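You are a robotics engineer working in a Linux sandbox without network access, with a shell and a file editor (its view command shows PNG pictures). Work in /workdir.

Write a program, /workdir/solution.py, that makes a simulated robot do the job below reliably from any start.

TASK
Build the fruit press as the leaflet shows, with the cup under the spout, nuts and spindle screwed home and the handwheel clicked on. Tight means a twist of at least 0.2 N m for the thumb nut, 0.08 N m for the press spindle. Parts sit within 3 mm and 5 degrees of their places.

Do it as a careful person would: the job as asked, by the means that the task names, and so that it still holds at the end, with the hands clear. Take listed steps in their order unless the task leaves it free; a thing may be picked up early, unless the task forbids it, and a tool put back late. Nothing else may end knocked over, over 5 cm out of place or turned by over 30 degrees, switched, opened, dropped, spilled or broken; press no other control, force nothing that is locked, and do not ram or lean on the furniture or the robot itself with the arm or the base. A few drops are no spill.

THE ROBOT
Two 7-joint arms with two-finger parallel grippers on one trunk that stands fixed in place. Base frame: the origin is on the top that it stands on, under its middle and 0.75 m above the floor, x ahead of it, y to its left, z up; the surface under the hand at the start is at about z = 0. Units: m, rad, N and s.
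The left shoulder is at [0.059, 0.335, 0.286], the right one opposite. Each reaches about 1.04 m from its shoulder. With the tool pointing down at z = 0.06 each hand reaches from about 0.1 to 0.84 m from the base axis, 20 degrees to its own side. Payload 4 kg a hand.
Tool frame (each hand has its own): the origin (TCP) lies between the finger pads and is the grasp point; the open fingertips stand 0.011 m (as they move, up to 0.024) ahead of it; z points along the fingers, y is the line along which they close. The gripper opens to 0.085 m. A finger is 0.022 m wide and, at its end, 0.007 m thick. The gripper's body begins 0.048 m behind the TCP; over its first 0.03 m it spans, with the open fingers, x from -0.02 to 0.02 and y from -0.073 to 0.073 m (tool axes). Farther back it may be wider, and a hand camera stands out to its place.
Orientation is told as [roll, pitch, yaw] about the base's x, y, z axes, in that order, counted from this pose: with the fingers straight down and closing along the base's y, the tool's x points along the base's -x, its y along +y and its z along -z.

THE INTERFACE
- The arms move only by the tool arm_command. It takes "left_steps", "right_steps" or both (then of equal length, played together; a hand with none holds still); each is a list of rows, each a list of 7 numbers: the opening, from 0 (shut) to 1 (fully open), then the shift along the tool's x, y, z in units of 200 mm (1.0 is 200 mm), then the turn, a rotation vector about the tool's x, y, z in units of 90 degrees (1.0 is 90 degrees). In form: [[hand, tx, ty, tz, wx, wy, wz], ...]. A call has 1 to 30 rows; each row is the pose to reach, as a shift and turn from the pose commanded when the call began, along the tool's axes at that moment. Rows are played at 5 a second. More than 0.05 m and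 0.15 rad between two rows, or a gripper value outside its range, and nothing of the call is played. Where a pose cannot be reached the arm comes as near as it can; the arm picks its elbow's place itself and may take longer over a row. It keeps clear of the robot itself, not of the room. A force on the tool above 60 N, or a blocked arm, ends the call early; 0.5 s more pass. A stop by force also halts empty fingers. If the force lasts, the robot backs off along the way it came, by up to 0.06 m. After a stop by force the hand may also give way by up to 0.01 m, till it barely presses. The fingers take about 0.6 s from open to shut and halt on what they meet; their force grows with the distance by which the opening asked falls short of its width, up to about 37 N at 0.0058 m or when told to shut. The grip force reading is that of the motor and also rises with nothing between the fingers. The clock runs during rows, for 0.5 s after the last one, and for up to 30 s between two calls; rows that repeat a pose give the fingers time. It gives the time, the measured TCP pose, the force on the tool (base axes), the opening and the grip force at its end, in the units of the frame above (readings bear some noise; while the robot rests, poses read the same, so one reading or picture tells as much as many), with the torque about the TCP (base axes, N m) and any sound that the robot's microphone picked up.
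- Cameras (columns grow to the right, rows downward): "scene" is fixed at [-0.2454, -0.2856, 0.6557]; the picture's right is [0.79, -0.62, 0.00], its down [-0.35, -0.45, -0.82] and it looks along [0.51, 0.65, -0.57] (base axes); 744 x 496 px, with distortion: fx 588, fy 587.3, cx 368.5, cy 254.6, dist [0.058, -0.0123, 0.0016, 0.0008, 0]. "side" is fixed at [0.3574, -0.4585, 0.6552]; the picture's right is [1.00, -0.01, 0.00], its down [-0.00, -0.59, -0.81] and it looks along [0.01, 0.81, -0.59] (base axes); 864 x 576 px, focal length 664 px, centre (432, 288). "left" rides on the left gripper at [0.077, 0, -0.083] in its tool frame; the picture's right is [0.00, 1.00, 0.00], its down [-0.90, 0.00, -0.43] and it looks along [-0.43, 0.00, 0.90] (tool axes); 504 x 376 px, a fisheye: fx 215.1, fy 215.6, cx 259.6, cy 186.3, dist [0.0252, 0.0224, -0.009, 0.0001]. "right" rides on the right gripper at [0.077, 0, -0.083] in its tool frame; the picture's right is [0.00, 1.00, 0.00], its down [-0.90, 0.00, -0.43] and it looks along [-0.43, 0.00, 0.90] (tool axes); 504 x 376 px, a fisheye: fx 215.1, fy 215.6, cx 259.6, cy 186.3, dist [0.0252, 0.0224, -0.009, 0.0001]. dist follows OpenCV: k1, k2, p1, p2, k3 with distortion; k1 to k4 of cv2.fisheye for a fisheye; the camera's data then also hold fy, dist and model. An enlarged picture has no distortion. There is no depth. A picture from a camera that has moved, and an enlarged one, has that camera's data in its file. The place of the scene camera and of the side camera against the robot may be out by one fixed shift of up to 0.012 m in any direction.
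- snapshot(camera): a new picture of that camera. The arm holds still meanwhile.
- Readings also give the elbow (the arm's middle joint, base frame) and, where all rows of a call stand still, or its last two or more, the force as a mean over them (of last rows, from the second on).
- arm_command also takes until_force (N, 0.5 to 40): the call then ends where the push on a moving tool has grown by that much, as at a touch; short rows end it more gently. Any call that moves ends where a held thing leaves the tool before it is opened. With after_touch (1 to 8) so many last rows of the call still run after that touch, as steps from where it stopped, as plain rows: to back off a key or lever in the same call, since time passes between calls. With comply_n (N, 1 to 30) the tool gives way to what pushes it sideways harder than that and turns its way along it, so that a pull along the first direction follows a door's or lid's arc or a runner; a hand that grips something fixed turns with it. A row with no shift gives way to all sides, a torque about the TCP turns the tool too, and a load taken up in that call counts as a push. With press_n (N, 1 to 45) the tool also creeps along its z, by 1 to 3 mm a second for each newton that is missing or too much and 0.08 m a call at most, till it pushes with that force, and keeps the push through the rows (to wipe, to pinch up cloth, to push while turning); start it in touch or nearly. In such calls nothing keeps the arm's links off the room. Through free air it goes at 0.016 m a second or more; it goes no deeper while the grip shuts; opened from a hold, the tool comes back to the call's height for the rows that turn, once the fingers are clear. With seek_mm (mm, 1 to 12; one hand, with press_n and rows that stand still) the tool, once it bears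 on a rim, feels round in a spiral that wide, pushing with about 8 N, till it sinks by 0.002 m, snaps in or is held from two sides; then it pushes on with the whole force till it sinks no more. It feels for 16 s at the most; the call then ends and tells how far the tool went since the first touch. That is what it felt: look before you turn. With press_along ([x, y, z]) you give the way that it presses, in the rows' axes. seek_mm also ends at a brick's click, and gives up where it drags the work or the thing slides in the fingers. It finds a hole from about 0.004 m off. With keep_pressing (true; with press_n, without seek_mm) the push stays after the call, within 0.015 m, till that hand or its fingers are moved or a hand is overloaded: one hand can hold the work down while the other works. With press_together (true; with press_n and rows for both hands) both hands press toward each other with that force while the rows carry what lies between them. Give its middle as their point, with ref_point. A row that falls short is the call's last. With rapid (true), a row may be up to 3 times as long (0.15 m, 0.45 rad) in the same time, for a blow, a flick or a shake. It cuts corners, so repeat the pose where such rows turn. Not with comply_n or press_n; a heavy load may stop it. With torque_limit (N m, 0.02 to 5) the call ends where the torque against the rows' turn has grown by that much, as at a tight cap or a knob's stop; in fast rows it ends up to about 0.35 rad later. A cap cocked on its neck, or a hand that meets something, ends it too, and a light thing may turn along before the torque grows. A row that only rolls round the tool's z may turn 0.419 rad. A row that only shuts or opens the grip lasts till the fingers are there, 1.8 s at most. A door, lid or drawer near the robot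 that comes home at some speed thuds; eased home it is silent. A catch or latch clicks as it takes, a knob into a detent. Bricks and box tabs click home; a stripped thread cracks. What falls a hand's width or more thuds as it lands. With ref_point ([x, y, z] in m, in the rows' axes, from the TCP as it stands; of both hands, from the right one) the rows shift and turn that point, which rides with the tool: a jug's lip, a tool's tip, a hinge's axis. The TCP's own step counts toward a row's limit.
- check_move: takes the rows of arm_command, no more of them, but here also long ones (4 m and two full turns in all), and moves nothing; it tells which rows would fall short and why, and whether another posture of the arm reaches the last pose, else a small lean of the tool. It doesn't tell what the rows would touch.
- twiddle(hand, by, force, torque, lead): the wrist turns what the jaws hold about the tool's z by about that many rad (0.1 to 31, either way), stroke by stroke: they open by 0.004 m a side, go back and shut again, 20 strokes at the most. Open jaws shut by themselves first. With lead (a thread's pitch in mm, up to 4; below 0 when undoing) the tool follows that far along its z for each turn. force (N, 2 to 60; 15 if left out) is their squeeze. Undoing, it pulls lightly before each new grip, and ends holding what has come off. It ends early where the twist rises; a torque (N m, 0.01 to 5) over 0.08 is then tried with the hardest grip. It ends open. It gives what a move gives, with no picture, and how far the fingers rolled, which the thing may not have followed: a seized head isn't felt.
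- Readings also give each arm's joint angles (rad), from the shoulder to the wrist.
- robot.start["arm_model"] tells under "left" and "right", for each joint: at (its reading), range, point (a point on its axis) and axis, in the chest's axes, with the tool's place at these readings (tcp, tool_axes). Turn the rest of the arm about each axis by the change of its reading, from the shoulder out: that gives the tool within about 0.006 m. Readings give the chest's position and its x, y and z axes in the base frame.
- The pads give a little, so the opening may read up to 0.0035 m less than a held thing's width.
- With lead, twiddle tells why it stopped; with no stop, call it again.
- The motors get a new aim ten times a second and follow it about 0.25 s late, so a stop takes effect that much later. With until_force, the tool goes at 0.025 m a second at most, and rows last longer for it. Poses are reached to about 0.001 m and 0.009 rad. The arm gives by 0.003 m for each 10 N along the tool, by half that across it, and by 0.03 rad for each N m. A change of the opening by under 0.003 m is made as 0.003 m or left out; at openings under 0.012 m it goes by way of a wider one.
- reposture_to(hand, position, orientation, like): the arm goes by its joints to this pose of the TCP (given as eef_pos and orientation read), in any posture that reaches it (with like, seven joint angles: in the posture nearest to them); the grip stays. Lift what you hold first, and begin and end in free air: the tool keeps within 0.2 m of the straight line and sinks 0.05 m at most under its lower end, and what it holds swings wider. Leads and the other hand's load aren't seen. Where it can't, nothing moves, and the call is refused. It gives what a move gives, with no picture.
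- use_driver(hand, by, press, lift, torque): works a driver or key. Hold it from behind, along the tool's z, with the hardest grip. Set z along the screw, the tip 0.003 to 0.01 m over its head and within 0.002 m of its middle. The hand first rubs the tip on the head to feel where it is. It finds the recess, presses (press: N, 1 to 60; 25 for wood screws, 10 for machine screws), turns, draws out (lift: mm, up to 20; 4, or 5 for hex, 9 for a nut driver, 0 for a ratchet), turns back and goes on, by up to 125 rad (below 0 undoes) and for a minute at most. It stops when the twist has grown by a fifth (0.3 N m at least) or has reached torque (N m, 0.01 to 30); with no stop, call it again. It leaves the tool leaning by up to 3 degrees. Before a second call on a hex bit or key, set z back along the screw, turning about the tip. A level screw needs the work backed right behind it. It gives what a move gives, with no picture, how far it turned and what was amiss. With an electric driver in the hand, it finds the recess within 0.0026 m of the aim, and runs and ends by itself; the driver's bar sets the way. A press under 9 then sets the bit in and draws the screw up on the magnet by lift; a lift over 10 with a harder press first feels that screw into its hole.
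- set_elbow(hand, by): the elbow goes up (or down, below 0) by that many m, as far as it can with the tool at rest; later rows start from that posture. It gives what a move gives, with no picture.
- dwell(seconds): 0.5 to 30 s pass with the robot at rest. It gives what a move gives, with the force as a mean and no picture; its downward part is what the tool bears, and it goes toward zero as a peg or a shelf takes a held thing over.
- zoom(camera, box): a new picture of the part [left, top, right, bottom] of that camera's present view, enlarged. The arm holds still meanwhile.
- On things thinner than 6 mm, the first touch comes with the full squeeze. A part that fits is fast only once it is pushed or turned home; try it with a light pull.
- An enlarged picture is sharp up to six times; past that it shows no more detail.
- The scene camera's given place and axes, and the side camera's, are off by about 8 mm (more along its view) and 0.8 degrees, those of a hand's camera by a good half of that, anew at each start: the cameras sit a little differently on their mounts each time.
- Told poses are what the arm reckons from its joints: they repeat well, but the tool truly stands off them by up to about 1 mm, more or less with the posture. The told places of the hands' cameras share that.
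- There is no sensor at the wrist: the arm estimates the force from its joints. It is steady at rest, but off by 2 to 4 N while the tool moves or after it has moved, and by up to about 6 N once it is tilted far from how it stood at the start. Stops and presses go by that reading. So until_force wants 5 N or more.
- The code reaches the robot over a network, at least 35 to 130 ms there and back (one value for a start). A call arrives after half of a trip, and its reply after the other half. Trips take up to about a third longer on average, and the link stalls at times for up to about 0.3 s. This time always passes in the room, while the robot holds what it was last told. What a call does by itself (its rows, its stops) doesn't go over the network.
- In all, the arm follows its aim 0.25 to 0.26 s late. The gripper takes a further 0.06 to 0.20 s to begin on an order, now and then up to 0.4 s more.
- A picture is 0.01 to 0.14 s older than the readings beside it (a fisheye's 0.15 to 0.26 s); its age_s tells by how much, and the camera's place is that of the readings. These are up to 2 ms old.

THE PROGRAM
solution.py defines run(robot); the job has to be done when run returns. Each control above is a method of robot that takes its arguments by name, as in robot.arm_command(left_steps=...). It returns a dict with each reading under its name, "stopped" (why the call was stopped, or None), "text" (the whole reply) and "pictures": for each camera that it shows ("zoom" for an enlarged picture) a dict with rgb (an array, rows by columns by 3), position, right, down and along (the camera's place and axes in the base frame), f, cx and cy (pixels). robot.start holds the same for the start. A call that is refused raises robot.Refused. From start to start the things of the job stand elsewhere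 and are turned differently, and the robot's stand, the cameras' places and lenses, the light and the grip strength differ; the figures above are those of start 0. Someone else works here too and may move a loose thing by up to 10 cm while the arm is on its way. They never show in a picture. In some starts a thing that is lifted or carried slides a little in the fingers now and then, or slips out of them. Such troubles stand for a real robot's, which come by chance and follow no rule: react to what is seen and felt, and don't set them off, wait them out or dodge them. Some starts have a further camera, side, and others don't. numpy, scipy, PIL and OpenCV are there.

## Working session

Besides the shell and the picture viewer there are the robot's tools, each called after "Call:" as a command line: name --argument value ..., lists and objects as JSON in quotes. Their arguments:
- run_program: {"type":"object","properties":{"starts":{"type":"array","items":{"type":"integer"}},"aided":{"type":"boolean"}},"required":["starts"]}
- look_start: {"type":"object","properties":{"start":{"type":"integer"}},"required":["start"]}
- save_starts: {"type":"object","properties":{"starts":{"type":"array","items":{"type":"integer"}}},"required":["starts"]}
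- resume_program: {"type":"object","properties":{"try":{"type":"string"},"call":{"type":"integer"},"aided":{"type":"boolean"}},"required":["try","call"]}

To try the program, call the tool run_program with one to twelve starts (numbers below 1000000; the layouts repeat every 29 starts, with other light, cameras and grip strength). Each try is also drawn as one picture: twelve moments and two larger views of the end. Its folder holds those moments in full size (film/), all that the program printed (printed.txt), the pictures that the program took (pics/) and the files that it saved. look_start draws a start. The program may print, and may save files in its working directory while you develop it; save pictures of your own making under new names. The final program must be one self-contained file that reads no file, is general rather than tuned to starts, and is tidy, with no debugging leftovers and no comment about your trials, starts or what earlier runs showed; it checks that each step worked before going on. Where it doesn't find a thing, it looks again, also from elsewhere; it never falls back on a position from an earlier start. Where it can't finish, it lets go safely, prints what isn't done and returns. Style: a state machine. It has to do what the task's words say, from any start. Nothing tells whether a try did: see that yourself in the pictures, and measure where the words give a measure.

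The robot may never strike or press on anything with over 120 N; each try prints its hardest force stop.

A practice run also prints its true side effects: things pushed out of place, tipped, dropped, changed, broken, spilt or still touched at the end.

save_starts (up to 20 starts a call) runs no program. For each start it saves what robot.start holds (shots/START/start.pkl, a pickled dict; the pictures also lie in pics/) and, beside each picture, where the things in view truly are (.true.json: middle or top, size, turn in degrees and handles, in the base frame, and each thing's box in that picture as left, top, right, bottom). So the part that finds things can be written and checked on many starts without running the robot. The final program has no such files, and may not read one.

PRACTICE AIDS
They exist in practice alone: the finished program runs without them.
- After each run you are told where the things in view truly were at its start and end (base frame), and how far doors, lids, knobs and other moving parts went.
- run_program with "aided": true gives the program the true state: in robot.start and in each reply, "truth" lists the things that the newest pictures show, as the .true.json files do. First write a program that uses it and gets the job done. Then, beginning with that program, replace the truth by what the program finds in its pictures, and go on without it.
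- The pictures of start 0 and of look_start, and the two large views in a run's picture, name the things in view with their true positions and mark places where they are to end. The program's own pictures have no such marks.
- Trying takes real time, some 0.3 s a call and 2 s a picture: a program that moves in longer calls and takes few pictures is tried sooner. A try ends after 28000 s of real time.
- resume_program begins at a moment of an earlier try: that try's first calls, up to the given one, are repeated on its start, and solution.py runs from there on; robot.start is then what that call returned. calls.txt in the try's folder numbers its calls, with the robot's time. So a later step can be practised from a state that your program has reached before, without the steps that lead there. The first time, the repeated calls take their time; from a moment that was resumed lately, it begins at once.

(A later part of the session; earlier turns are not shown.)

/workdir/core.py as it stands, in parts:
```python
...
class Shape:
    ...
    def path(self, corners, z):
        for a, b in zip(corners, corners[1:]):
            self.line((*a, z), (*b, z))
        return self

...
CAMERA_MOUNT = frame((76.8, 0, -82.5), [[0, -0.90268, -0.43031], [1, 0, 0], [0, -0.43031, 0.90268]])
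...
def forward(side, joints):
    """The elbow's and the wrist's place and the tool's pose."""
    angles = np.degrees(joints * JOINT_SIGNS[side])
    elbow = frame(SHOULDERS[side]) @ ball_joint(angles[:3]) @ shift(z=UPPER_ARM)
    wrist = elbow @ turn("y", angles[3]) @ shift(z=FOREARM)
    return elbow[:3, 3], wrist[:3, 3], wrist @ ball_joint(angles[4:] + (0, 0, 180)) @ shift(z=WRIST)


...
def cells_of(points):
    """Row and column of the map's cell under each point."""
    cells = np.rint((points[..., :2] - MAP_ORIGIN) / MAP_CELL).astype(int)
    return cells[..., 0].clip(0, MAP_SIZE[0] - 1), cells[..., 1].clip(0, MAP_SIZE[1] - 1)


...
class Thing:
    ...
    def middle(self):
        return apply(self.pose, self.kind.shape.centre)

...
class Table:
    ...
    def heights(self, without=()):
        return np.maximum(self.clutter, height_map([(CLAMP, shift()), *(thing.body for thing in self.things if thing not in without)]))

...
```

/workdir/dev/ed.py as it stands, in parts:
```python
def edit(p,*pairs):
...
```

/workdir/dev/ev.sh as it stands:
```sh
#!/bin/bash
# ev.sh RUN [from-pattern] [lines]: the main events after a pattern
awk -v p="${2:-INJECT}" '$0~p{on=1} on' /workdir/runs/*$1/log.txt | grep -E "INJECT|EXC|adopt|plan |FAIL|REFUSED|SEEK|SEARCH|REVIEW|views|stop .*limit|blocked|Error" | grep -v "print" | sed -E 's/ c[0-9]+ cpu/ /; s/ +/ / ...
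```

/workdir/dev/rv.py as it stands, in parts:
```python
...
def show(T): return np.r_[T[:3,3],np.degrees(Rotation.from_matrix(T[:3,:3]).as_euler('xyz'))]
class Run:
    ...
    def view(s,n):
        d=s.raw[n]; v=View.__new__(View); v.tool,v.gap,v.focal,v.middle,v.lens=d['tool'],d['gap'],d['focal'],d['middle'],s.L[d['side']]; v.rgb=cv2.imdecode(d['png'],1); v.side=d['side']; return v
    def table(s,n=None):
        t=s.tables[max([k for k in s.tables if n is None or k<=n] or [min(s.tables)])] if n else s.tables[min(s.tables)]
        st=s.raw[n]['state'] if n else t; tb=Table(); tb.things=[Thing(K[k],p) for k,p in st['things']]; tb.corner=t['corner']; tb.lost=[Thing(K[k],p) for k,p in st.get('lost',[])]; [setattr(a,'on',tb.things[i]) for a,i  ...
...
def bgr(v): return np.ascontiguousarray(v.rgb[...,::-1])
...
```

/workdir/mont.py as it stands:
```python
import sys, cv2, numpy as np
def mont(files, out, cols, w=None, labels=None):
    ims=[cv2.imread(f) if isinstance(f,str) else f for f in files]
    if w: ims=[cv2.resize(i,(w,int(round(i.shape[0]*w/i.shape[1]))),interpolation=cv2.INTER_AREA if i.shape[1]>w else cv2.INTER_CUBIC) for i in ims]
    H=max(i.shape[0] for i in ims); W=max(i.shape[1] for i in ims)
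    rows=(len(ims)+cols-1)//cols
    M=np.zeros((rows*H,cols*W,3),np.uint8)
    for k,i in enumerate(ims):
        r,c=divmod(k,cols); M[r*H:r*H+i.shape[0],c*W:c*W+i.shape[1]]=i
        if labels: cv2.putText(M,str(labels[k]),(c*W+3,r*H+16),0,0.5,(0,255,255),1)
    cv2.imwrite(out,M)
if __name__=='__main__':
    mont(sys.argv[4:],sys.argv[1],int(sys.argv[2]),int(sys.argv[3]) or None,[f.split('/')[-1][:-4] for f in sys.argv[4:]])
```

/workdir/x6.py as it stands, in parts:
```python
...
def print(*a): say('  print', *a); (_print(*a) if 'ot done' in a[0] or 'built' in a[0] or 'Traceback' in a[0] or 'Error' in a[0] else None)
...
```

```bash
cd /workdir; rm -rf runs/041*/pics; for s in 99 95 32 14 16 36 62 68; do echo == $s; bash dev/ev.sh 041_start$s "" 400 130 | grep -vE "plan (cup|hoop|pan)|views|lean 0 0 \[ *-?[0-9]+ +-?[0-9]+ +1[12] " | sed 's/  */ /g' | cut -c1-100 | awk '{printf "%s | ", $0} END{print ""}' | sed 's/\[[0-9]* [0-9]*\] //g' | cut -c1-1300; done
```

```text
== 99
INJECT tilt 8.5 | INJECT tilt -8.5 | REVIEW stave 2 left [308 45 90 ] | plan stave_2 stave left cost 4 w 36 lean 5 0 [305 44 60 4 0 87] [303 46 64 0 0 86] | INJECT tilt 8.5 | REVIEW stave 3 left [367 78 90 ] | plan stave_3 stave left cost 2 w 8 lean 5 0 [366 76 64 4 1 144] [363 76 64 0 0 146] | INJECT tilt 8.5 | REVIEW stave 4 left [323 83 90 ] | plan stave_4 stave right cost 3 w 8 lean 9 0 [ 327 79 64 8 2 -155 ] [ 324 79 64 0 0 -154] | SEEK | SEEK | EXC Setback the stave 5 does not go into its place | REVIEW stave 5 left [358 7 90 ] | plan stave_5 stave right cost 0 w 8 lean 0 0 [359 216 0 0 0 -29 ] [ 358 8 64 0 0 -154] | INJECT tilt 8.5 | INJECT tilt 8.5 | REVIEW stave 6 left [340 13 90 ] | 
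== 95
INJECT tilt -8.5 | INJECT tilt 8.5 | INJECT tilt 8.5 | INJECT tilt -8.5 | REVIEW stave 6 right [395 238 90 ] | plan stave_1 stave right cost 37 w 8 lean 38 36 [423 177 63 9 0 176] [422 178 64 0 0 176] | plan stave_6 stave right cost 2 w 8 lean 10 0 [ 392 243 64 -9 3 -123] [ 391 239 64 0 0 -12 | REVIEW stave 6 right [389 237 90 ] | plan stave_6 stave right cost 1 w 8 lean 0 0 [ 389 237 64 0 0 -122] [ 391 239 64 0 0 -123] | REVIEW stave 6 right [395 220 90 ] | 
== 32
INJECT tilt -8.5 | REVIEW stave 1 left [356 -41 90 ] | plan stave_1 stave left cost 3 w 36 lean 2 0 [356 -42 64 -2 0 1] [355 -50 63 0 -0 0] | SEEK | REVIEW stave 1 left [355 -43 90 ] | plan stave_1 stave left cost 3 w 36 lean 2 0 [354 -45 63 -2 0 0] [356 -48 63 0 -0 0] | INJECT tilt -8.5 | REVIEW stave 3 left [386 -27 90 ] | plan stave_3 stave right cost 2 w 8 lean 9 0 [ 391 -30 63 9 0 -119 ] [ 389 -29 63 0 0 -119] | plan stave_5 stave left cost 1 w 8 lean 12 12 [ 249 -318 12 0 0 100] [321 -30 63 -0 0 120] | INJECT tilt 8.5 | REVIEW stave 5 left [323 -35 90 ] | v133 many stave FAIL 0.54 (0.54 0.59 of 4) -> [320 -27 64 -0 -11 124] | plan stave_5 stave left cost 11 w 8 lean 1 12 [319 -29 64 0 -11 120] [321 -30 63 -0 0 120] | plan stave_5 stave left cost 21 w 8 lean 1 12 [313 -37 64 0 -11 120] [321 -30 63 -0 0 120] | EXC Setback the fingers met something on their way round the stave | REVIEW stave 5 left [319 -44 90 ] | adopt True stave 0.91 [321 -30 64 6 0 -59] next ['0.45', '0.42'] | plan stave_5 stave right cost 3 w 8 lean 6 0 [321 -30 64 6 0 -59] [321 -30 63 0 0 -59] | INJECT tilt 8.5 | REVIEW stave 6 left [326 -9 90 ] | 
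== 14
INJECT tilt 8.5 | INJECT tilt -8.5 | REVIEW stave 2 right [399 106 90 ] | plan stave_2 stave right cost 3 w 36 lean 8 0 [ 396 115 64 -8 0 -169] [ 397 113 64 0 0 -170 | INJECT tilt -8.5 | REVIEW stave 3 left [436 62 90 ] | plan stave_3 stave right cost 2 w 8 lean 9 0 [ 442 60 62 9 -0 -109] [ 440 61 64 0 0 -110] | INJECT tilt -8.5 | REVIEW stave 4 left [430 97 90 ] | plan stave_4 stave left cost 2 w 8 lean 9 0 [434 101 63 -9 -0 130] [433 100 64 0 0 129] | INJECT tilt -8.5 | REVIEW stave 5 left [376 51 90 ] | plan stave_5 stave left cost 2 w 8 lean 10 0 [372 47 63 9 0 129] [373 49 64 0 0 130] | EXC Slipped the part slipped out of the fingers | REVIEW stave 6 left [373 -35 90 ] | adopt True stave 0.83 [ 383 -153 2 90 0 -176] next ['0.83', '0.46'] | plan stave_6 stave right cost 40 w 36 lean 30 60 RELAY [ 383 -153 2 -90 0 3] [ 600 -287 70 | stop arm_command stopped in row 9 (right hand): the arm was blocked; the commanded pose is | EXC Setback stopped in row 9 (right hand): the arm was blocked; the commanded pose is now  | REVIEW stave 6 right [ 588 -264 25 ] | plan stave_6 stave right cost 28 w 36 lean 30 60 RELAY [ 574 -170 3 90 0 -0] [ 274 -61 0 0 | plan stave_6 stave right cost 0 w 8 lean 0 0 [ 275 -61 -0 0 0 -119] [ 366 88 64 0 0 -109] | REVIEW stave 6 right [375 68 90 ] | 
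== 16
INJECT tilt 8.5 | INJECT tilt -8.5 | REVIEW stave 2 right [425 56 90 ] | plan stave_2 stave right cost 3 w 36 lean 2 0 [426 58 64 -2 0 177] [ 425 64 64 0 0 -178] | INJECT tilt -8.5 | REVIEW stave 4 left [456 43 90 ] | plan stave_4 stave left cost 2 w 8 lean 9 0 [461 47 63 -9 -0 122] [460 45 64 0 0 121] | INJECT tilt 8.5 | REVIEW stave 5 left [388 -0 90 ] | plan stave_5 stave left cost 0 w 8 lean 3 0 [389 0 63 -2 0 120] [392 3 64 0 0 121] | REVIEW stave 6 left [395 23 90 ] | EXC Slipped the part slipped out of the fingers | REVIEW hoop right [315 239 25 ] | adopt True hoop 0.85 [281 318 -0 0 0 18] next ['0.40', '0.18'] | 
== 36
INJECT tilt -8.5 | REVIEW stave 1 right [435 0 90 ] | plan stave_1 stave left cost 3 w 36 lean 7 0 [435 -3 60 -6 1 6] [435 -3 64 0 0 7 ] | INJECT tilt -8.5 | REVIEW stave 3 left [464 20 90 ] | plan stave_3 stave right cost 2 w 8 lean 9 0 [ 468 17 63 8 -0 -112] [ 468 19 64 0 0 -113] | INJECT tilt -8.5 | REVIEW stave 5 left [404 15 90 ] | plan stave_5 stave left cost 2 w 8 lean 9 0 [400 12 62 9 0 126] [400 12 64 0 0 126] | INJECT tilt -8.5 | REVIEW stave 6 left [400 50 90 ] | plan stave_6 stave right cost 2 w 8 lean 9 0 [ 395 52 63 -9 0 -113] [ 396 52 64 0 0 -113] | REVIEW stave 6 right [403 32 90 ] | 
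== 62
INJECT tilt 8.5 | INJECT tilt 8.5 | REVIEW stave 5 right [387 -11 90 ] | plan stave_5 stave left cost 4 w 8 lean 7 0 [390 -8 64 -6 -0 126] [388 -6 64 0 0 126] | plan stave_6 stave left cost 1 w 8 lean 12 12 [ 281 -284 12 0 0 86] [384 32 64 0 0 66] | INJECT tilt 8.5 | REVIEW stave 6 left [381 31 90 ] | plan stave_6 stave right cost 4 w 8 lean 9 0 [ 385 27 64 9 -2 -115] [ 385 32 64 0 0 -113] | REVIEW stave 6 right [392 13 90 ] | 
== 68
INJECT tilt -8.5 | REVIEW stave 1 right [419 -30 90 ] | plan stave_1 stave left cost 3 w 36 lean 8 0 [419 -34 61 -7 0 0] [419 -34 64 0 0 0] | INJECT tilt 8.5 | INJECT tilt -8.5 | REVIEW stave 4 left [451 20 90 ] | plan stave_4 stave left cost 2 w 8 lean 9 0 [456 22 64 -9 1 120] [454 24 64 0 0 120 ] | INJECT tilt -8.5 | REVIEW stave 5 left [388 -12 90 ] | plan stave_5 stave left cost 2 w 8 lean 9 0 [383 -15 62 9 0 119] [385 -15 63 0 0 120] | REVIEW stave 6 left [390 5 90 ] | 
```

```bash
cd /workdir; grep -n -B14 -A16 "arm was blocked" runs/041_start14/log.txt | cut -c1-200 | head -42; grep -E "lens" runs/041_start14/log.txt | cut -c1-250; tail -22 runs/041_start14/log.txt | head -6; cat src/e_space.py
```

```text
237-[859 c503 cpu115]   v133 many stave OK 0.89  d [ 0.  -0.2 -1.8 -0.4  0.3  1.1] -> [410.6  35.7  62.1  -0.3   0.3  11.3]
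238-[859 c503 cpu115]   v133 many stave OK 0.90  d [ 1.4 -0.6 -1.4 -0.6 -0.7 -0.2] -> [441.8  62.5  62.5  -0.6  -0.7  69.9]
239-[859 c503 cpu116]   v133 many pan OK 0.91  d [ 0.  -0.7 -1.4  0.2  0.2  0.1] -> [ 403.5   75.5   58.6    0.2    0.2 -169.8]
240-[859 c503 cpu116]   v133 many cup OK 0.98  d [ 0.4 -0.4 -1.5  0.1 -0.1  0. ] -> [ 309.5   58.    12.5    0.1   -0.1 -170.2]
241-[859 c503 cpu116]   v133 many handwheel OK 0.85  d [ 0.4 -0.9 -1.8  0.8  0.6  0. ] -> [ 443.1 -111.2   -1.8    0.8    0.6   -0. ]
242-[859 c503 cpu117]   adopt True stave 0.83 [ 383.7 -153.8    2.9   90.    -0.  -176.8] next ['0.83', '0.46']
243-[859 c503 cpu117] CHOOSE stave 6 left 
244-[859 c503 cpu143]   plan stave_6 stave right cost 40.7 w 36 lean 30 60 RELAY [ 383.7 -153.8    2.9  -90.     0.     3.2] [ 600.1 -287.8   70.   180.    -0.    30. ]
245-[859 c503 cpu143] APPROACH stave 6 left 
246-[898 c508 cpu143]   v134 measure stave OK 1.00  d [-0.9 -0.   0.6  0.   0.7  0. ] -> [ 382.7 -153.3    2.9  -90.     0.     2.5]
247-[898 c508 cpu143] GRIP stave 6 right 
248-[907 c514 cpu143]   v135 measure stave OK 0.99  d [ 0.7  0.1 -0.5  0.  -0.1  0. ] -> [ 383.4 -153.8    2.8  -90.     0.     2.6]
249-[920 c522 cpu144] CARRY stave 6 right 
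250-[920 c523 cpu144]   v136 held stave OK 0.94  d [-0.6  0.2  0.2  0.1  0.4  0. ] -> [ 382.8 -154.4   34.3  -90.2    0.     2.4]
251:[932 c528 cpu144]   stop arm_command stopped in row 9 (right hand): the arm was blocked; the commanded pose is now the measured one heard None
252:[932 c528 cpu144]   EXC Setback stopped in row 9 (right hand): the arm was blocked; the commanded pose is now the measured one
253:[932 c528 cpu144]   print carry: stopped in row 9 (right hand): the arm was blocked; the commanded pose is now the measured one
254-[932 c528 cpu144] RECOVER stave 6 right 
255-[934 c529 cpu144] CARRY stave 6 right 
256-[934 c530 cpu144]   v137 held stave OK 1.00  d [-0.5 -0.2  0.7 -0.4  0.4  0.1] -> [ 600.9 -287.8  157.3  179.3   -0.4   29.5]
257-[944 c534 cpu145] PUT_DOWN stave 6 right 
258-[944 c535 cpu145]   v138 held stave OK 0.99  d [-0.4  0.1  0.5 -0.1  0.3  0.1] -> [ 573.  -239.5   28.9  -89.7    0.1    0. ]
259-[948 c537 cpu145] CHECK stave 6 right 
260-[954 c541 cpu145]   v139 measure stave OK 0.97  d [ 0.3  0.1 -1.3 -0.   0.5  0. ] -> [ 573.4 -240.7    3.9  -90.     0.    -0.5]
261-[954 c541 cpu145] CHOOSE stave 6 right 
262-[954 c541 cpu145] REVIEW stave 6 right [ 588.1 -264.4   25. ]
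263-[987 c551 cpu147]   views [140, 141, 142]
264-[987 c551 cpu147]   v142 many plunger OK 0.96  d [ 0.4 -0.3 -1.2 -0.  -0.   0. ] -> [ 499.9 -310.5   -1.2   -0.    -0.    -1.7]
265-[987 c551 cpu147]   v142 many stave OK 0.81  d [-0.7  1.8 -0.2  0.4  0.4  1.1] -> [ 572.6 -240.9    2.1  -89.6    1.1   -0.9]
266-[987 c551 cpu147] CHOOSE stave 6 right 
267-[987 c551 cpu156]   plan stave_6 stave right cost 28.0 w 36 lean 30 60 RELAY [ 574.  -170.7    3.9   90.     0.    -0.5] [ 274.9  -61.2    0.     0.     0.  -120. ]
268-[987 c551 cpu156] APPROACH stave 6 right 
269-[1006 c557 cpu157]   v143 measure stave OK 0.98  d [-0.1 -0.1  0.2 -0.  -0.2  0. ] -> [ 573.9 -170.9    3.8   90.    -0.    -0.7]
[129 c80 cpu25]   lens [-4.5 -4.  -0.6  5.7 -0.  -5.1] [-0.3  0.6  6.3 -0.  -2.7 -8.5] [ 404.2   74.2    0.     0.     0.  -170.2] [735. 560.] [0.89, 0.91, 0.93, 0.94]
[1193 c665 cpu169]   print Not done: plunger, yoke, thumb nut 1, thumb nut 2, spindle, handwheel
[1193 c665 cpu169] END 
    stand [ 404.6   74.    -0.    -0.     0.  -170.2] 
    leaflet [525.  102.5   0.    0.    0.    0. ] 
    leaflet [ 535.  -632.5    0.     0.     0.     0. ] 
    pan [ 403.7   75.1   59.9   -0.     0.  -170.1] 
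# ----------------------------------------------------------------------------------- free space

MAP_ORIGIN, MAP_CELL, MAP_SIZE = np.array([-160.0, -900.0]), 2.5, (400, 780)
MAST = np.array([0, 0, 90.0]), np.array([-210, 0, 900.0])
CLAMP = Shape().rod(52, 0, 80).prism(rectangle(-120, 72, -32, 32), 0, 108)
COLUMNS = Shape().rod(45, 0, 330, SHOULDERS["left"][:2]).rod(45, 0, 330, SHOULDERS["right"][:2])


def cells_of(points):
    """Row and column of the map's cell under each point."""
    cells = np.rint((points[..., :2] - MAP_ORIGIN) / MAP_CELL).astype(int)
    return cells[..., 0].clip(0, MAP_SIZE[0] - 1), cells[..., 1].clip(0, MAP_SIZE[1] - 1)


def height_map(things):
    """The height of the highest solid over each cell."""
    heights = np.zeros(MAP_SIZE, np.float32)
    solids = [apply(pose, vertices) for shape, pose in things for vertices, _ in shape.solids]
    for vertices in sorted(solids, key=lambda solid: solid[:, 2].max()):
        hull = cv2.convexHull(np.column_stack(cells_of(vertices)[::-1]).astype(np.int32))
        cv2.fillConvexPoly(heights, hull, float(vertices[:, 2].max()))
    return heights


def hand_skin(gap):
    return np.r_[gripper_shape(float(round(gap))).skin, CAMERA_BODY.skin]


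def links(side, joints):
    """The arm's column, upper arm, forearm and wrist, each as two ends and a radius."""
    elbow, wrist, tool = forward(side, joints)
    shoulder = SHOULDERS[side]
    return [(shoulder * (1, 1, 0), shoulder, 52), (shoulder, elbow, 60), (elbow, wrist, 56), (wrist, apply(tool, (0, 0, -150)), 48)]


class Space:
    """The room that one arm has: among the things on the table, the walls, the mast and the other arm."""

    LAYER, CEILING, AMPLE = 4.0, 360.0, 60.0

    def __init__(self, heights, corner, postures):
        self.corner, self.postures = corner, postures
        layers, taken, beside = [], None, None
        for z in np.arange(0, self.CEILING, self.LAYER):
            if taken is None or (taken != (heights > z + 1)).any():
                taken = heights > z + 1
                beside = cv2.distanceTransform(np.uint8(~taken), cv2.DIST_L2, 5)
                beside = np.uint8(np.clip(beside - 0.5, 0, self.AMPLE / MAP_CELL) * MAP_CELL)
            layers.append(np.minimum(beside, layers[-1] + np.uint8(self.LAYER)) if layers else beside)
        self.field = np.array(layers)

    def distances(self, points):
        """From each point to the nearest thing or wall."""
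        layer = (points[..., 2] / self.LAYER).astype(int).clip(0, len(self.field) - 1)
        found = self.field[(layer, *cells_of(points))].astype(float)
        return np.minimum(found, (self.corner - points[..., :2]).min(-1))

    def around(self, points):
        """The room around a body; below zero by how much of it is inside something."""
        distances = self.distances(points)
        return distances.min() - 0.2 * (distances <= 0).sum()

    def for_posture(self, side, joints, skin):
        """The room around an arm whose hand has this skin."""
        own, other = links(side, joints), [link for name in SHOULDERS if name != side for link in links(name, self.postures[name])]
        points = apply(forward(side, joints)[2], skin)
        rooms = [self.around(points), 3 * points[:, 2].min() + 12]
        spine = np.concatenate([np.linspace(a, b, 7) for a, b, _ in own[1:]])
        radii = np.repeat([radius for _, _, radius in own[1:]], 7)
        rooms.append((self.corner - spine[1:, :2] - radii[1:, None]).min())
        rooms.append((self.distances(spine[7:]) - radii[7:]).min() + 25)
        for a, b, radius in [*other, (*MAST, 25)]:
            rooms.append((distance_to_segment(spine, a, b) - radii).min() - radius)
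        for a, b, radius in [*other, (*MAST, 25), *own[:2]]:
            rooms.append(distance_to_segment(points[::9], a, b).min() - radius)
        return min(rooms)

    def reach(self, side, tool, skin):
        """The posture with most room and ease for a tool pose, and that room; None if there is none."""
        options = []
        for swivel in (0, 20, -20, 40, -40):
            joints = posture(side, tool, swivel)
            if joints is not None:
                options.append((joints, self.for_posture(side, joints, skin)))
                if not swivel and options[0][1] > 8 and strain(joints) < 1:
                    break
        return max(options, key=lambda option: min(option[1], 15) - strain(option[0]), default=None)

    def passable(self, side, start, end, skin, margin):
        """Whether the way between two postures has the margin, or near its ends at least the room that they have."""
        count = int(norm((end - start) * (700, 600, 400, 500, 300, 330, 130)) / 14) + 2
        ends = [self.for_posture(side, joints, skin) - 1 for joints in (start, end)]
        for k in np.random.default_rng(0).permutation(count - 1) + 1:
            needed = min(margin, ends[0] + 1.5 * (k - 1), ends[1] + 1.5 * (count - k - 1))
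            if self.for_posture(side, start + (end - start) * k / count, skin) < needed:
                return False
        return True

    def routes(self, side, start, end, skin):
        """Ways from one posture to another, short and roomy ones first: a straight rise, then postures to swing through.

        The last posture may lie straight above the end.
        """
        @functools.lru_cache(maxsize=None)
        def room(joints):
            return self.for_posture(side, np.array(joints), skin)

        def stations(joints):
            tool, swivel = forward(side, joints)[2], swivel_of(side, joints)
            found = [(0, [joints])]
            for height in (50, 100, 160, 230):
                lifted = posture(side, raised(tool, height), swivel)
                if lifted is None or abs(lifted - found[-1][1][0]).max() > 0.7:
                    break
                found.append((height, [lifted]))
            found = [(height, path) for height, path in found if not height or room(tuple(path[0])) > 3]
            drawn_up = [np.r_[joints[0], lean, 0, bend, 0, wrist, joints[6]] for lean, bend, wrist in ((0.15, 1.25, 1.74), (0.3, 0.7, 1.6))]
            return found + [(height, [*path, high]) for height, path in found for high in drawn_up]

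        @functools.lru_cache(maxsize=None)
        def clear(a, b, margin):
            return self.passable(side, np.array(a), np.array(b), skin, margin)

        found = [(rise, [*up, *down[::-1]], (rise + drop) / 400) for rise, up in stations(start) for drop, down in stations(end)]
        found.sort(key=lambda way: way[2] + abs(np.diff(way[1], axis=0)).max(1).sum() + 0.4 * len(way[1]))
        for margin in (28, 12, 3):
            for rise, path, _ in found:
                stops = [*map(tuple, path)]
                if all(room(stop) > margin for stop in stops[1:-1]) and all(clear(a, b, margin) for a, b in zip(stops, stops[1:])):
                    yield rise, path[1:]


def strain(joints):
    """A cost for joints near their limits, a shoulder turned to the mast, an elbow swung out, and a stretched elbow or wrist."""
    slack = np.array([0.45, 0.2, 0.3, 0.2, 0.3, 0.2, 0.6])
    near_limits = (np.clip(1 - (JOINT_LIMITS - abs(joints)) / slack, 0, None) ** 2).sum()
    return 6 * near_limits + 40 * max(joints[0] - 1.9, 0) + 3 * abs(joints[2]) + 16 * max(0.5 - joints[3], 0) + 6 * max(0.35 - abs(joints[5]), 0)
```

```bash
cd /workdir; export OMP_NUM_THREADS=1; sed -n 524,530p runs/041_start14/calls.txt | cut -c1-420; python3 - <<'E'
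import sys; sys.path.insert(0,'dev')
from rv import *
R=Run('041_start14'); st=R.raw[137]['state']; j=st['joints']['right']; print(j, st['joints']['left']); e,w,t=forward('right',j); print('elbow',e,'wrist',w,'tool',show(t),'z',t[:3,2], 'cam',(t@CAMERA_MOUNT)[:3,3])
tb=R.table(137); print([(x.kind.name,x.middle.round()) for x in tb.things if x.middle[1]<-100])
H=tb.heights(); im=cv2.cvtColor(np.uint8(np.clip(H,0,255)),cv2.COLOR_GRAY2BGR)
for p,c in ((e,(0,0,255)),(w,(0,255,0)),(t[:3,3],(255,0,0))): cv2.circle(im,tuple(int(a) for a in cells_of(p)[::-1]),4,c,-1)
im=im[::-1,::-1]; cv2.imwrite('tmp/h.png',np.vstack([cv2.resize(im,None,fx=1.3,fy=1.3)[:,:1008],np.hstack([cv2.resize(bgr(R.view(n)),(504,504)) for n in (137,142)])]))
E
ls runs/041_start14/film
```

```text
524 921.8 s arm_command
525 924.4 s reposture_to
526 926.9 s reposture_to
527 929.5 s reposture_to
528 931.8 s arm_command
529 933.5 s arm_command
530 933.8 s zoom
[ 0.69  0.93  0.07  1.68  1.15  1.15 -2.56] [ 0.15  0.05  0.07  0.6  -0.02  1.3   0.01]
elbow [ 320.98 -115.48  536.69] wrist [455.98 -31.99 265.31] tool [ 588.64 -265.79  111.92  180.    -60.29  -60.43] z [ 0.43 -0.76 -0.5 ] cam [ 572.06 -236.57  219.51]
[('leaflet', array([ 618., -632.,  130.])), ('rack', array([ 316., -194.,   10.])), ('plunger', array([ 500., -310.,   38.])), ('holder', array([ 425., -214.,   15.])), ('handwheel', array([ 443., -110.,    9.])), ('nut', array([ 200., -268.,    8.])), ('stave', array([ 381., -119.,   34.]))]
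00_0s.png
01_38s.png
02_91s.png
03_118s.png
04_201s.png
05_283s.png
06_397s.png
07_555s.png
08_765s.png
09_898s.png
10_1053s.png
11_1193s.png
```

View /workdir/tmp/h.png

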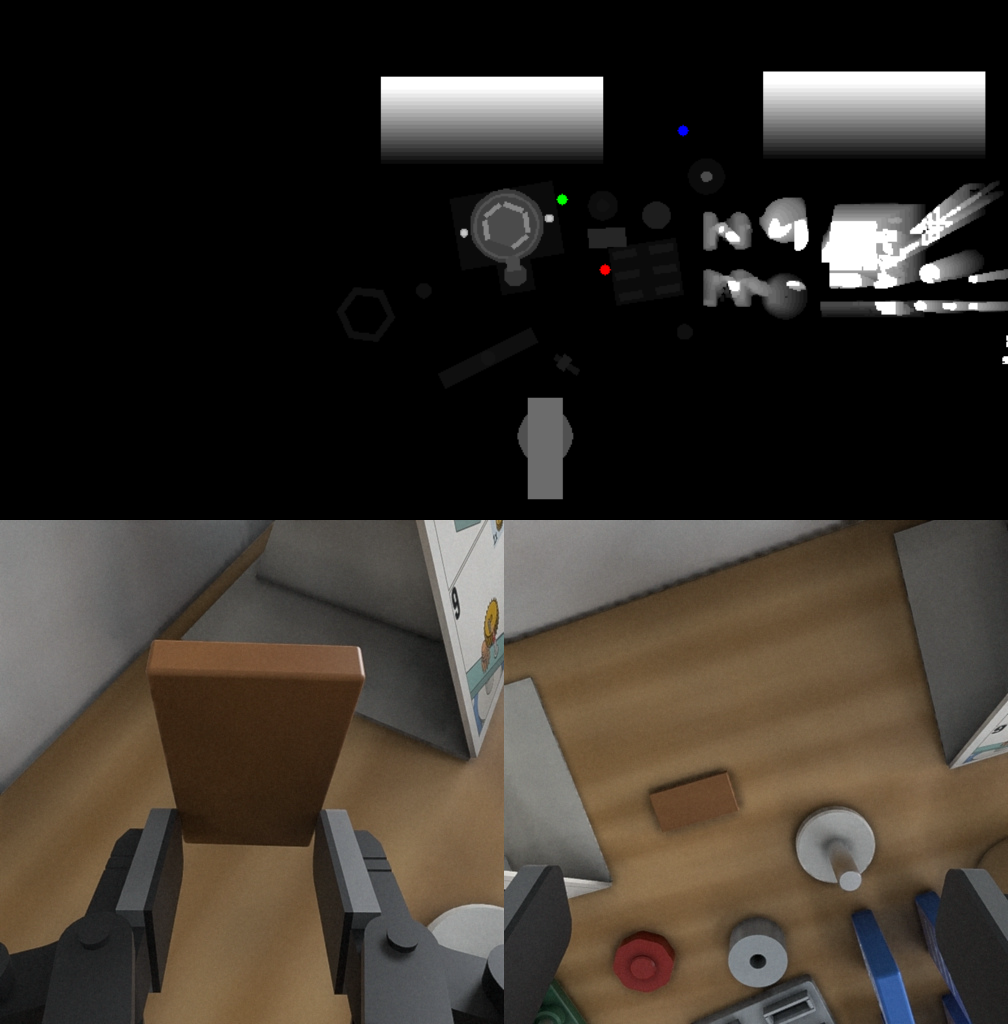

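```bash
cd /workdir; cat dev/pl.py; echo ------; cat dev/e2e.py; grep -n "AMPLE" src/*.py; grep -n -A22 "def gripper_shape" src/b_shapes.py; grep -n "CAMERA_BODY =" src/*.py; sed -n 1,58p src/d_arms.py
```

```text
# pl.py RUN[:n] ... : plays the plan offline from a logged table
import sys,time; sys.path.insert(0,'/workdir/dev')
from rv import *
from multiprocessing import Pool
def play(tb,limit=40):
    b=Builder.__new__(Builder); b.table=tb; b.steps=leaflet_steps(); b.stand=tb.all(STAND)[0]; b.doubts=[]; b.searches=99; b.transfer=None; out=[]
    b.doubt=lambda p: State.CHOOSE
    import builtins, core; core.print=lambda *a: None
    for s in b.steps:
        b.step=s
        if b.base is None: break
        place=b.base.pose@s.place
        p=next((p for p in b.loose_parts() if p.kind is s.kind and p.on and p.is_at(place,4,6)),None)
        if p: s.part,s.done=p,True
    for _ in range(limit):
        try: r=b.choose()
        except Setback as e: out.append('SETBACK'); continue
        if r is State.FINISH: break
        if r is State.APPROACH:
            t=b.transfer; lean=lambda P: round(np.degrees(np.arccos(min(1,-(P@t.grip)[2,2]))))
            out.append(f"{b.part.kind.name} {t.side[0]} {t.cost:.0f} w{t.pinch.width:g} {lean(t.source)}/{lean(t.goal)}"+('' if t.final else ' RELAY'))
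            b.part.pose=t.goal; b.part.on=None
        if r in (State.SCREW,State.PRESS): b.complete('')
    return out
def job(a):
    r,_,n=a.partition(':'); t0=time.process_time(); out=play(Run(r).table(int(n) if n else None))
    return f'{a} {time.process_time()-t0:.0f}s: '+'; '.join(out)
if __name__=='__main__':
    with Pool(2) as p:
        for s in p.imap(job,sys.argv[1:]): print(s,flush=True)
------
# e2e.py RUN...: take_stock and the whole plan offline
import sys; sys.path.insert(0,'/workdir/dev')
from scanv import *
from pl import play
from multiprocessing import Pool
def job(r):
    R=Run(r); old=R.table(); b=Builder.__new__(Builder); b.scans=scans(R)[-7:]; b.table=tb=Table(); tb.corner=old.corner
    tb.lost=[Thing(k,shift()) for k in INVENTORY[1:]]; b.stand=old.all(STAND)[0]; b.take_stock()
    return r+' lost '+str([t.kind.name for t in tb.lost])+' '+'; '.join(play(tb))
with Pool(2) as p:
    for s in p.imap(job,sys.argv[1:]): print(s,flush=True)
src/e_space.py:39:    LAYER, CEILING, AMPLE = 4.0, 360.0, 60.0
src/e_space.py:48:                beside = np.uint8(np.clip(beside - 0.5, 0, self.AMPLE / MAP_CELL) * MAP_CELL)
245:def gripper_shape(gap):
246-    """The hand in the tool frame; its edges are those of the light strip on each finger pad."""
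247-    shape, tip, half = Shape(), fingertip(gap), gap / 2
248-    for side in (1, -1):
249-        for start, end, width, outer in ((0, 6, 11, 8), (6, 28, 11, 13), (28, 38, 11, 20), (38, 44, 13, 26), (44, 52, 18, 34), (52, 66, 20, 48)):
250-            shape.prism(rectangle(-width, width, half, min(half + outer, 75)) * (1, side), tip - end, tip - start)
251-        for y in (half + 1.6, half + 6.65):
252-            shape.line((11, side * y, tip - 36.6), (11, side * y, tip - 2.6))
253-        for z in (tip - 36.6, tip - 2.6):
254-            shape.line((11, side * (half + 1.6), z), (11, side * (half + 6.65), z))
255-    knuckles = min(half + 64, 75)
256-    shape.prism(rectangle(-20, 20, -knuckles, knuckles), -93, -48).prism(polygon(12, 44), -170, -80)
257-    shape.prism(rectangle(-56, -30, -18, 18), -118, -80).prism(rectangle(30, 80, -46, 46), -170, -135)
258-    return shape
259-
260-
261-CAMERA_BODY = Shape().prism(rectangle(66, 102, -16, 16), -114, -79).prism(rectangle(38, 70, -16, 16), -130, -100)
262-
263-
src/b_shapes.py:261:CAMERA_BODY = Shape().prism(rectangle(66, 102, -16, 16), -114, -79).prism(rectangle(38, 70, -16, 16), -130, -100)
# ----------------------------------------------------------------------------------------- arms

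SHOULDERS = {"left": np.array([60, 330, 285.8]), "right": np.array([60, -330, 285.8])}
JOINT_SIGNS = {"left": np.array([-1, 1, 1, 1, 1, 1, 1]), "right": np.array([1, 1, -1, 1, -1, 1, -1])}
JOINT_LIMITS = np.array([3.054, 2.199, 3.054, 2.531, 3.054, 2.042, 3.054])
UPPER_ARM, FOREARM, WRIST = 420.8, 314.4, 309.5
PARKED = np.array([0.1, 0.05, 0, 0.6, 0, 1.3, 0])
DOWN = np.diag([-1.0, 1.0, -1.0, 1.0])
FULL_OPENING = 85.0


def pointing(yaw, pitch=0.0):
    """Fingers down, camera opposite the yaw's direction; a positive pitch raises the camera."""
    return turn("z", yaw) @ turn("y", pitch) @ DOWN


def bearing(side, pose):
    """The direction of a place from an arm's shoulder."""
    x, y, _ = pose[:3, 3] - SHOULDERS[side]
    return np.degrees(np.arctan2(y, x))


def ball_joint(angles):
    return turn("z", angles[0]) @ turn("y", angles[1]) @ turn("z", angles[2])


def ball_angles(axes):
    return np.array([np.arctan2(axes[1, 2], axes[0, 2]), np.arccos(np.clip(axes[2, 2], -1, 1)), np.arctan2(axes[2, 1], -axes[2, 0])])


def forward(side, joints):
    """The elbow's and the wrist's place and the tool's pose."""
    angles = np.degrees(joints * JOINT_SIGNS[side])
    elbow = frame(SHOULDERS[side]) @ ball_joint(angles[:3]) @ shift(z=UPPER_ARM)
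    wrist = elbow @ turn("y", angles[3]) @ shift(z=FOREARM)
    return elbow[:3, 3], wrist[:3, 3], wrist @ ball_joint(angles[4:] + (0, 0, 180)) @ shift(z=WRIST)


def posture(side, tool, swivel=0.0):
    """Joints for a tool pose, with the elbow swivelled (degrees) from straight up; None if out of range."""
    wrist = tool[:3, 3] - WRIST * tool[:3, 2] - SHOULDERS[side]
    length = norm(wrist)
    cosine = (length**2 - UPPER_ARM**2 - FOREARM**2) / (2 * UPPER_ARM * FOREARM)
    if abs(cosine) > 0.97:
        return None
    bend = np.arccos(cosine)
    lean = np.arccos(wrist[2] / length) - np.arctan2(FOREARM * np.sin(bend), UPPER_ARM + FOREARM * cosine)
    bearing = np.arctan2(wrist[1], wrist[0])
    shoulder = np.array([bearing, lean, 0.0])
    upper = ball_joint(np.degrees(shoulder))
    if swivel:
        upper = twist(np.r_[0, 0, 0, np.radians(swivel) * wrist / length]) @ upper
        shoulder = ball_angles(upper)
        if abs(shoulder[2]) > np.pi / 2:
            shoulder = wrap(shoulder * (1, -1, 1) + (np.pi, 0, np.pi), 2 * np.pi)
    hand = ball_angles((upper @ turn("y", np.degrees(bend))).T @ tool @ turn("z", 180))
    joints = np.r_[shoulder, bend, hand] * JOINT_SIGNS[side]
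    return joints if (abs(joints) < JOINT_LIMITS - 0.03).all() else None
```

```bash
cd /workdir; export OMP_NUM_THREADS=1 OPENCV_FOR_THREADS_NUM=1; RUNS=$(ls runs | grep -E "^(030|032|036|041)_" | tr '\n' ' '); timeout 280 python3 dev/pl.py $RUNS > tmp/pl_old.txt; python3 - <<'E'
import sys; sys.path.insert(0,'dev')
from ed import edit
edit('src/e_space.py',('LAYER, CEILING, AMPLE = 4.0, 360.0, 60.0','LAYER, CEILING, AMPLE = 4.0, 412.0, 90.0'),('radii[7:]).min() + 25)','radii[7:]).min())'))
E
python3 build.py x2.py x3.py; timeout 280 python3 dev/pl.py $RUNS > tmp/pl_new.txt; wc -l tmp/pl_*.txt; cat > dev/pldiff.py <<'E'
import sys
A,B=[{l.split()[0]:l.split(': ',1)[1].strip().split('; ') for l in open(f)} for f in sys.argv[1:3]]
for r in A:
    if r in B and A[r]!=B[r]: print(r, [(a,b) for a,b in zip(A[r],B[r]) if a!=b][:4], len(A[r]),len(B[r]))
E
python3 dev/pldiff.py tmp/pl_old.txt tmp/pl_new.txt
```

```text
2119 lines
   38 tmp/pl_new.txt
   38 tmp/pl_old.txt
   76 total
030_start16 [('nut l 1 w27.6 0/0', 'nut l 3 w27.6 12/12')] 15 15
032_start36 [('spindle l 17 w28 42/48', 'spindle l 19 w28 30/60')] 15 15
041_start16 [('nut l 1 w27.6 0/0', 'nut l 3 w27.6 12/12')] 15 15
041_start36 [('spindle l 17 w28 42/48', 'spindle l 20 w28 30/60')] 15 15
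```

```bash
cd /workdir; export OMP_NUM_THREADS=1; cat runs/0{30,32,36,37,38}*/log.txt | grep "plan spindle spindle" | awk '{print $13"/"$14}' | sort | uniq -c | sort -rn | head -8 | tr '\n' ' '; echo; grep -B34 "stave 5 does not go" runs/041_start99/log.txt | head -36 | cut -c1-150 | sed 's/  */ /g'
```

```text
     28 30/60      22 42/48      12 6/6       3 12/12       2 21/24       2 18/18       2 15/15       1 25/15 
[638 c386 cpu102] CHOOSE stave 4 left 
[638 c386 cpu102] plan stave_4 stave right cost 3.5 w 8 lean 9 0 [ 327.7 79.1 64.2 8.5 2.9 -155. ] [ 324.1 79.2 64. 0. 0. -1
[638 c386 cpu102] APPROACH stave 4 left 
[653 c392 cpu103] v112 measure stave OK 0.87 d [ 0.4 -0.4 0.1 -0.1 0.1 0.9] -> [ 327.1 79.3 64.2 8.5 2.9 -154.1]
[653 c392 cpu103] GRIP stave 4 right 
[660 c398 cpu103] v113 measure stave OK 0.90 d [-0.6 0.6 -0.1 -0. 0.1 0.5] -> [ 327.9 78.9 64.2 8.5 2.9 -153.6]
[672 c406 cpu103] CHECK stave 4 right 
[675 c409 cpu103] v114 measure stave OK 0.98 d [ 0. -0.2 0. 0.3 1. -0.4] -> [ 324. 79.3 64. 0.3 1. -155.2]
[675 c409 cpu103] CHOOSE stave 4 right 
[675 c409 cpu103] print stave 4: in place
[675 c409 cpu103] CHOOSE stave 4 right 
[675 c409 cpu103] plan stave_5 stave left cost 0.5 w 8 lean 0 0 [ 250.1 -235.6 11.9 0.1 0. 86.3] [ 357.7 7.7 64. 0. 0. -15
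[675 c409 cpu103] APPROACH stave 5 right 
[687 c415 cpu104] v115 measure stave OK 1.00 d [ 1.1 0.3 -0. 0. 0. 0.2] -> [ 249.9 -234.5 11.9 0.1 0. 86.5]
[687 c415 cpu104] GRIP stave 5 left 
[695 c421 cpu104] v116 measure stave OK 1.00 d [-0.4 -0.1 -0. -0. 0. -0. ] -> [ 250. -234.9 11.9 0.1 0. 86.5]
[707 c429 cpu104] CARRY stave 5 left 
[707 c430 cpu104] v117 held stave OK 0.94 d [-0.6 0.1 -0.7 -0.1 -0.7 -0.1] -> [ 250.2 -235.6 46.6 -0.1 -0.6 86.7]
[713 c431 cpu104] SEAT stave 5 left 
[713 c432 cpu105] v118 base pan OK 0.99 d [-0.3 -0.1 -0. 0. 0. 1.1] -> [340.8 43.8 60. 0. 0. -93.8]
[713 c433 cpu105] v119 held stave OK 0.90 d [0.2 0.2 0.1 0.3 0.4 0. ] -> [ 356.9 7.6 116.5 0.4 0.9 -154.6]
[720 c438 cpu105] v120 base pan OK 0.99 d [ 0.4 -0.3 -0. 0. -0. 0. ] -> [340.5 43.4 60. 0. -0. -93.7]
[720 c439 cpu105] v121 held stave OK 0.88 d [0.1 0.1 0.1 0.1 0.3 0. ] -> [ 358.2 8.4 86.2 -0.2 -0.1 -153.6]
[728 c445 cpu105] stop arm_command stopped in row 7 (left hand): the force on the tool changed by as much as was asked; the commanded pose now li he
[729 c447 cpu105] v122 held stave OK 0.87 d [-0.1 0.5 0.1 0.2 0.5 -0.2] -> [ 358.4 7.4 90.9 0. 0.1 -154.3]
[735 c453 cpu105] v123 base pan OK 1.00 d [-0. -0. -0. 0. -0. 0.] -> [340.5 43.5 60. 0. -0. -93.7]
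[735 c454 cpu105] v124 held stave OK 0.95 d [-0. 0.3 0.1 0.2 0.6 -0.1] -> [ 357. 7.7 85.7 0. -0.1 -153.5]
[744 c460 cpu105] stop arm_command stopped in row 7 (left hand): the force on the tool changed by as much as was asked; the commanded pose now li he
[761 c461 cpu105] SEEK
[762 c463 cpu106] v125 held stave OK 0.84 d [ 0. 0.4 0. 0.4 0.1 -0.1] -> [ 356.8 8.2 87. 0.4 -1. -154.1]
[768 c469 cpu106] v126 base pan OK 1.00 d [-0.3 0.3 -0. 0. -0. -0.3] -> [340.9 43.7 60. 0. -0. -94.1]
[768 c470 cpu106] v127 held stave OK 0.80 d [ 0.2 -0. 0. 0. 0.2 0. ] -> [ 357.9 8.3 85.5 -0.4 0.2 -153.5]
[777 c476 cpu106] stop arm_command stopped in row 8 (left hand): the force on the tool changed by as much as was asked; the commanded pose now li he
[794 c477 cpu106] SEEK
[795 c478 cpu106] EXC Setback the stave 5 does not go into its place
[795 c478 cpu106] print seat: the stave 5 does not go into its place
```

```bash
cd /workdir; export OMP_NUM_THREADS=1; python3 dev/rv.py 041_start99 117 119 121 123 124 127; grep -A14 "stave 5 does not go" runs/041_start99/log.txt | tail -13 | cut -c1-150 | sed 's/  */ /g'
```

```text
[797 c479 cpu106] CARRY stave 5 left 
[797 c480 cpu106] v128 held stave OK 0.87 d [ 0.2 -0.1 0. -0.1 0.1 0.1] -> [ 358.1 7.2 127.1 0.2 -0. -152.9]
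[806 c483 cpu107] PUT_DOWN stave 5 left 
[806 c484 cpu107] v129 held stave OK 0.88 d [ 0.3 -0.1 0.1 -0.1 0.3 0.1] -> [358.3 217.7 25.6 0. 0.1 150.2]
[809 c486 cpu107] stop arm_command stopped in row 5 (left hand): the force on the tool changed by as much as was asked; the commanded pose now li he
[809 c486 cpu107] CHECK stave 5 left 
[814 c490 cpu107] v130 measure stave OK 1.00 d [-1.6 -0. -0. 0. 0. 1. ] -> [359.6 216.8 -0. 0. 0. 151. ]
[814 c490 cpu107] CHOOSE stave 5 left 
[814 c490 cpu107] REVIEW stave 5 left [358.2 7.5 90. ]
[843 c501 cpu108] views [131, 132, 133]
[843 c501 cpu109] v133 many stand OK 0.86 d [-0.5 -0.3 0.4 0. 0.1 0.3] -> [342. 44. 0.4 0. 0.1 -93.8]
[843 c501 cpu109] v133 many stave OK 0.94 d [ 0.5 -0.8 0.1 -0.4 -0.1 -0.3] -> [381.1 41.4 64. -0.4 -0.1 85.6]
[843 c501 cpu109] v133 many stave OK 0.94 d [ 0.7 -1.1 -1.1 -0.5 0.2 0.6] -> [363. 77.8 62.9 -0.5 0.2 146.5]
```

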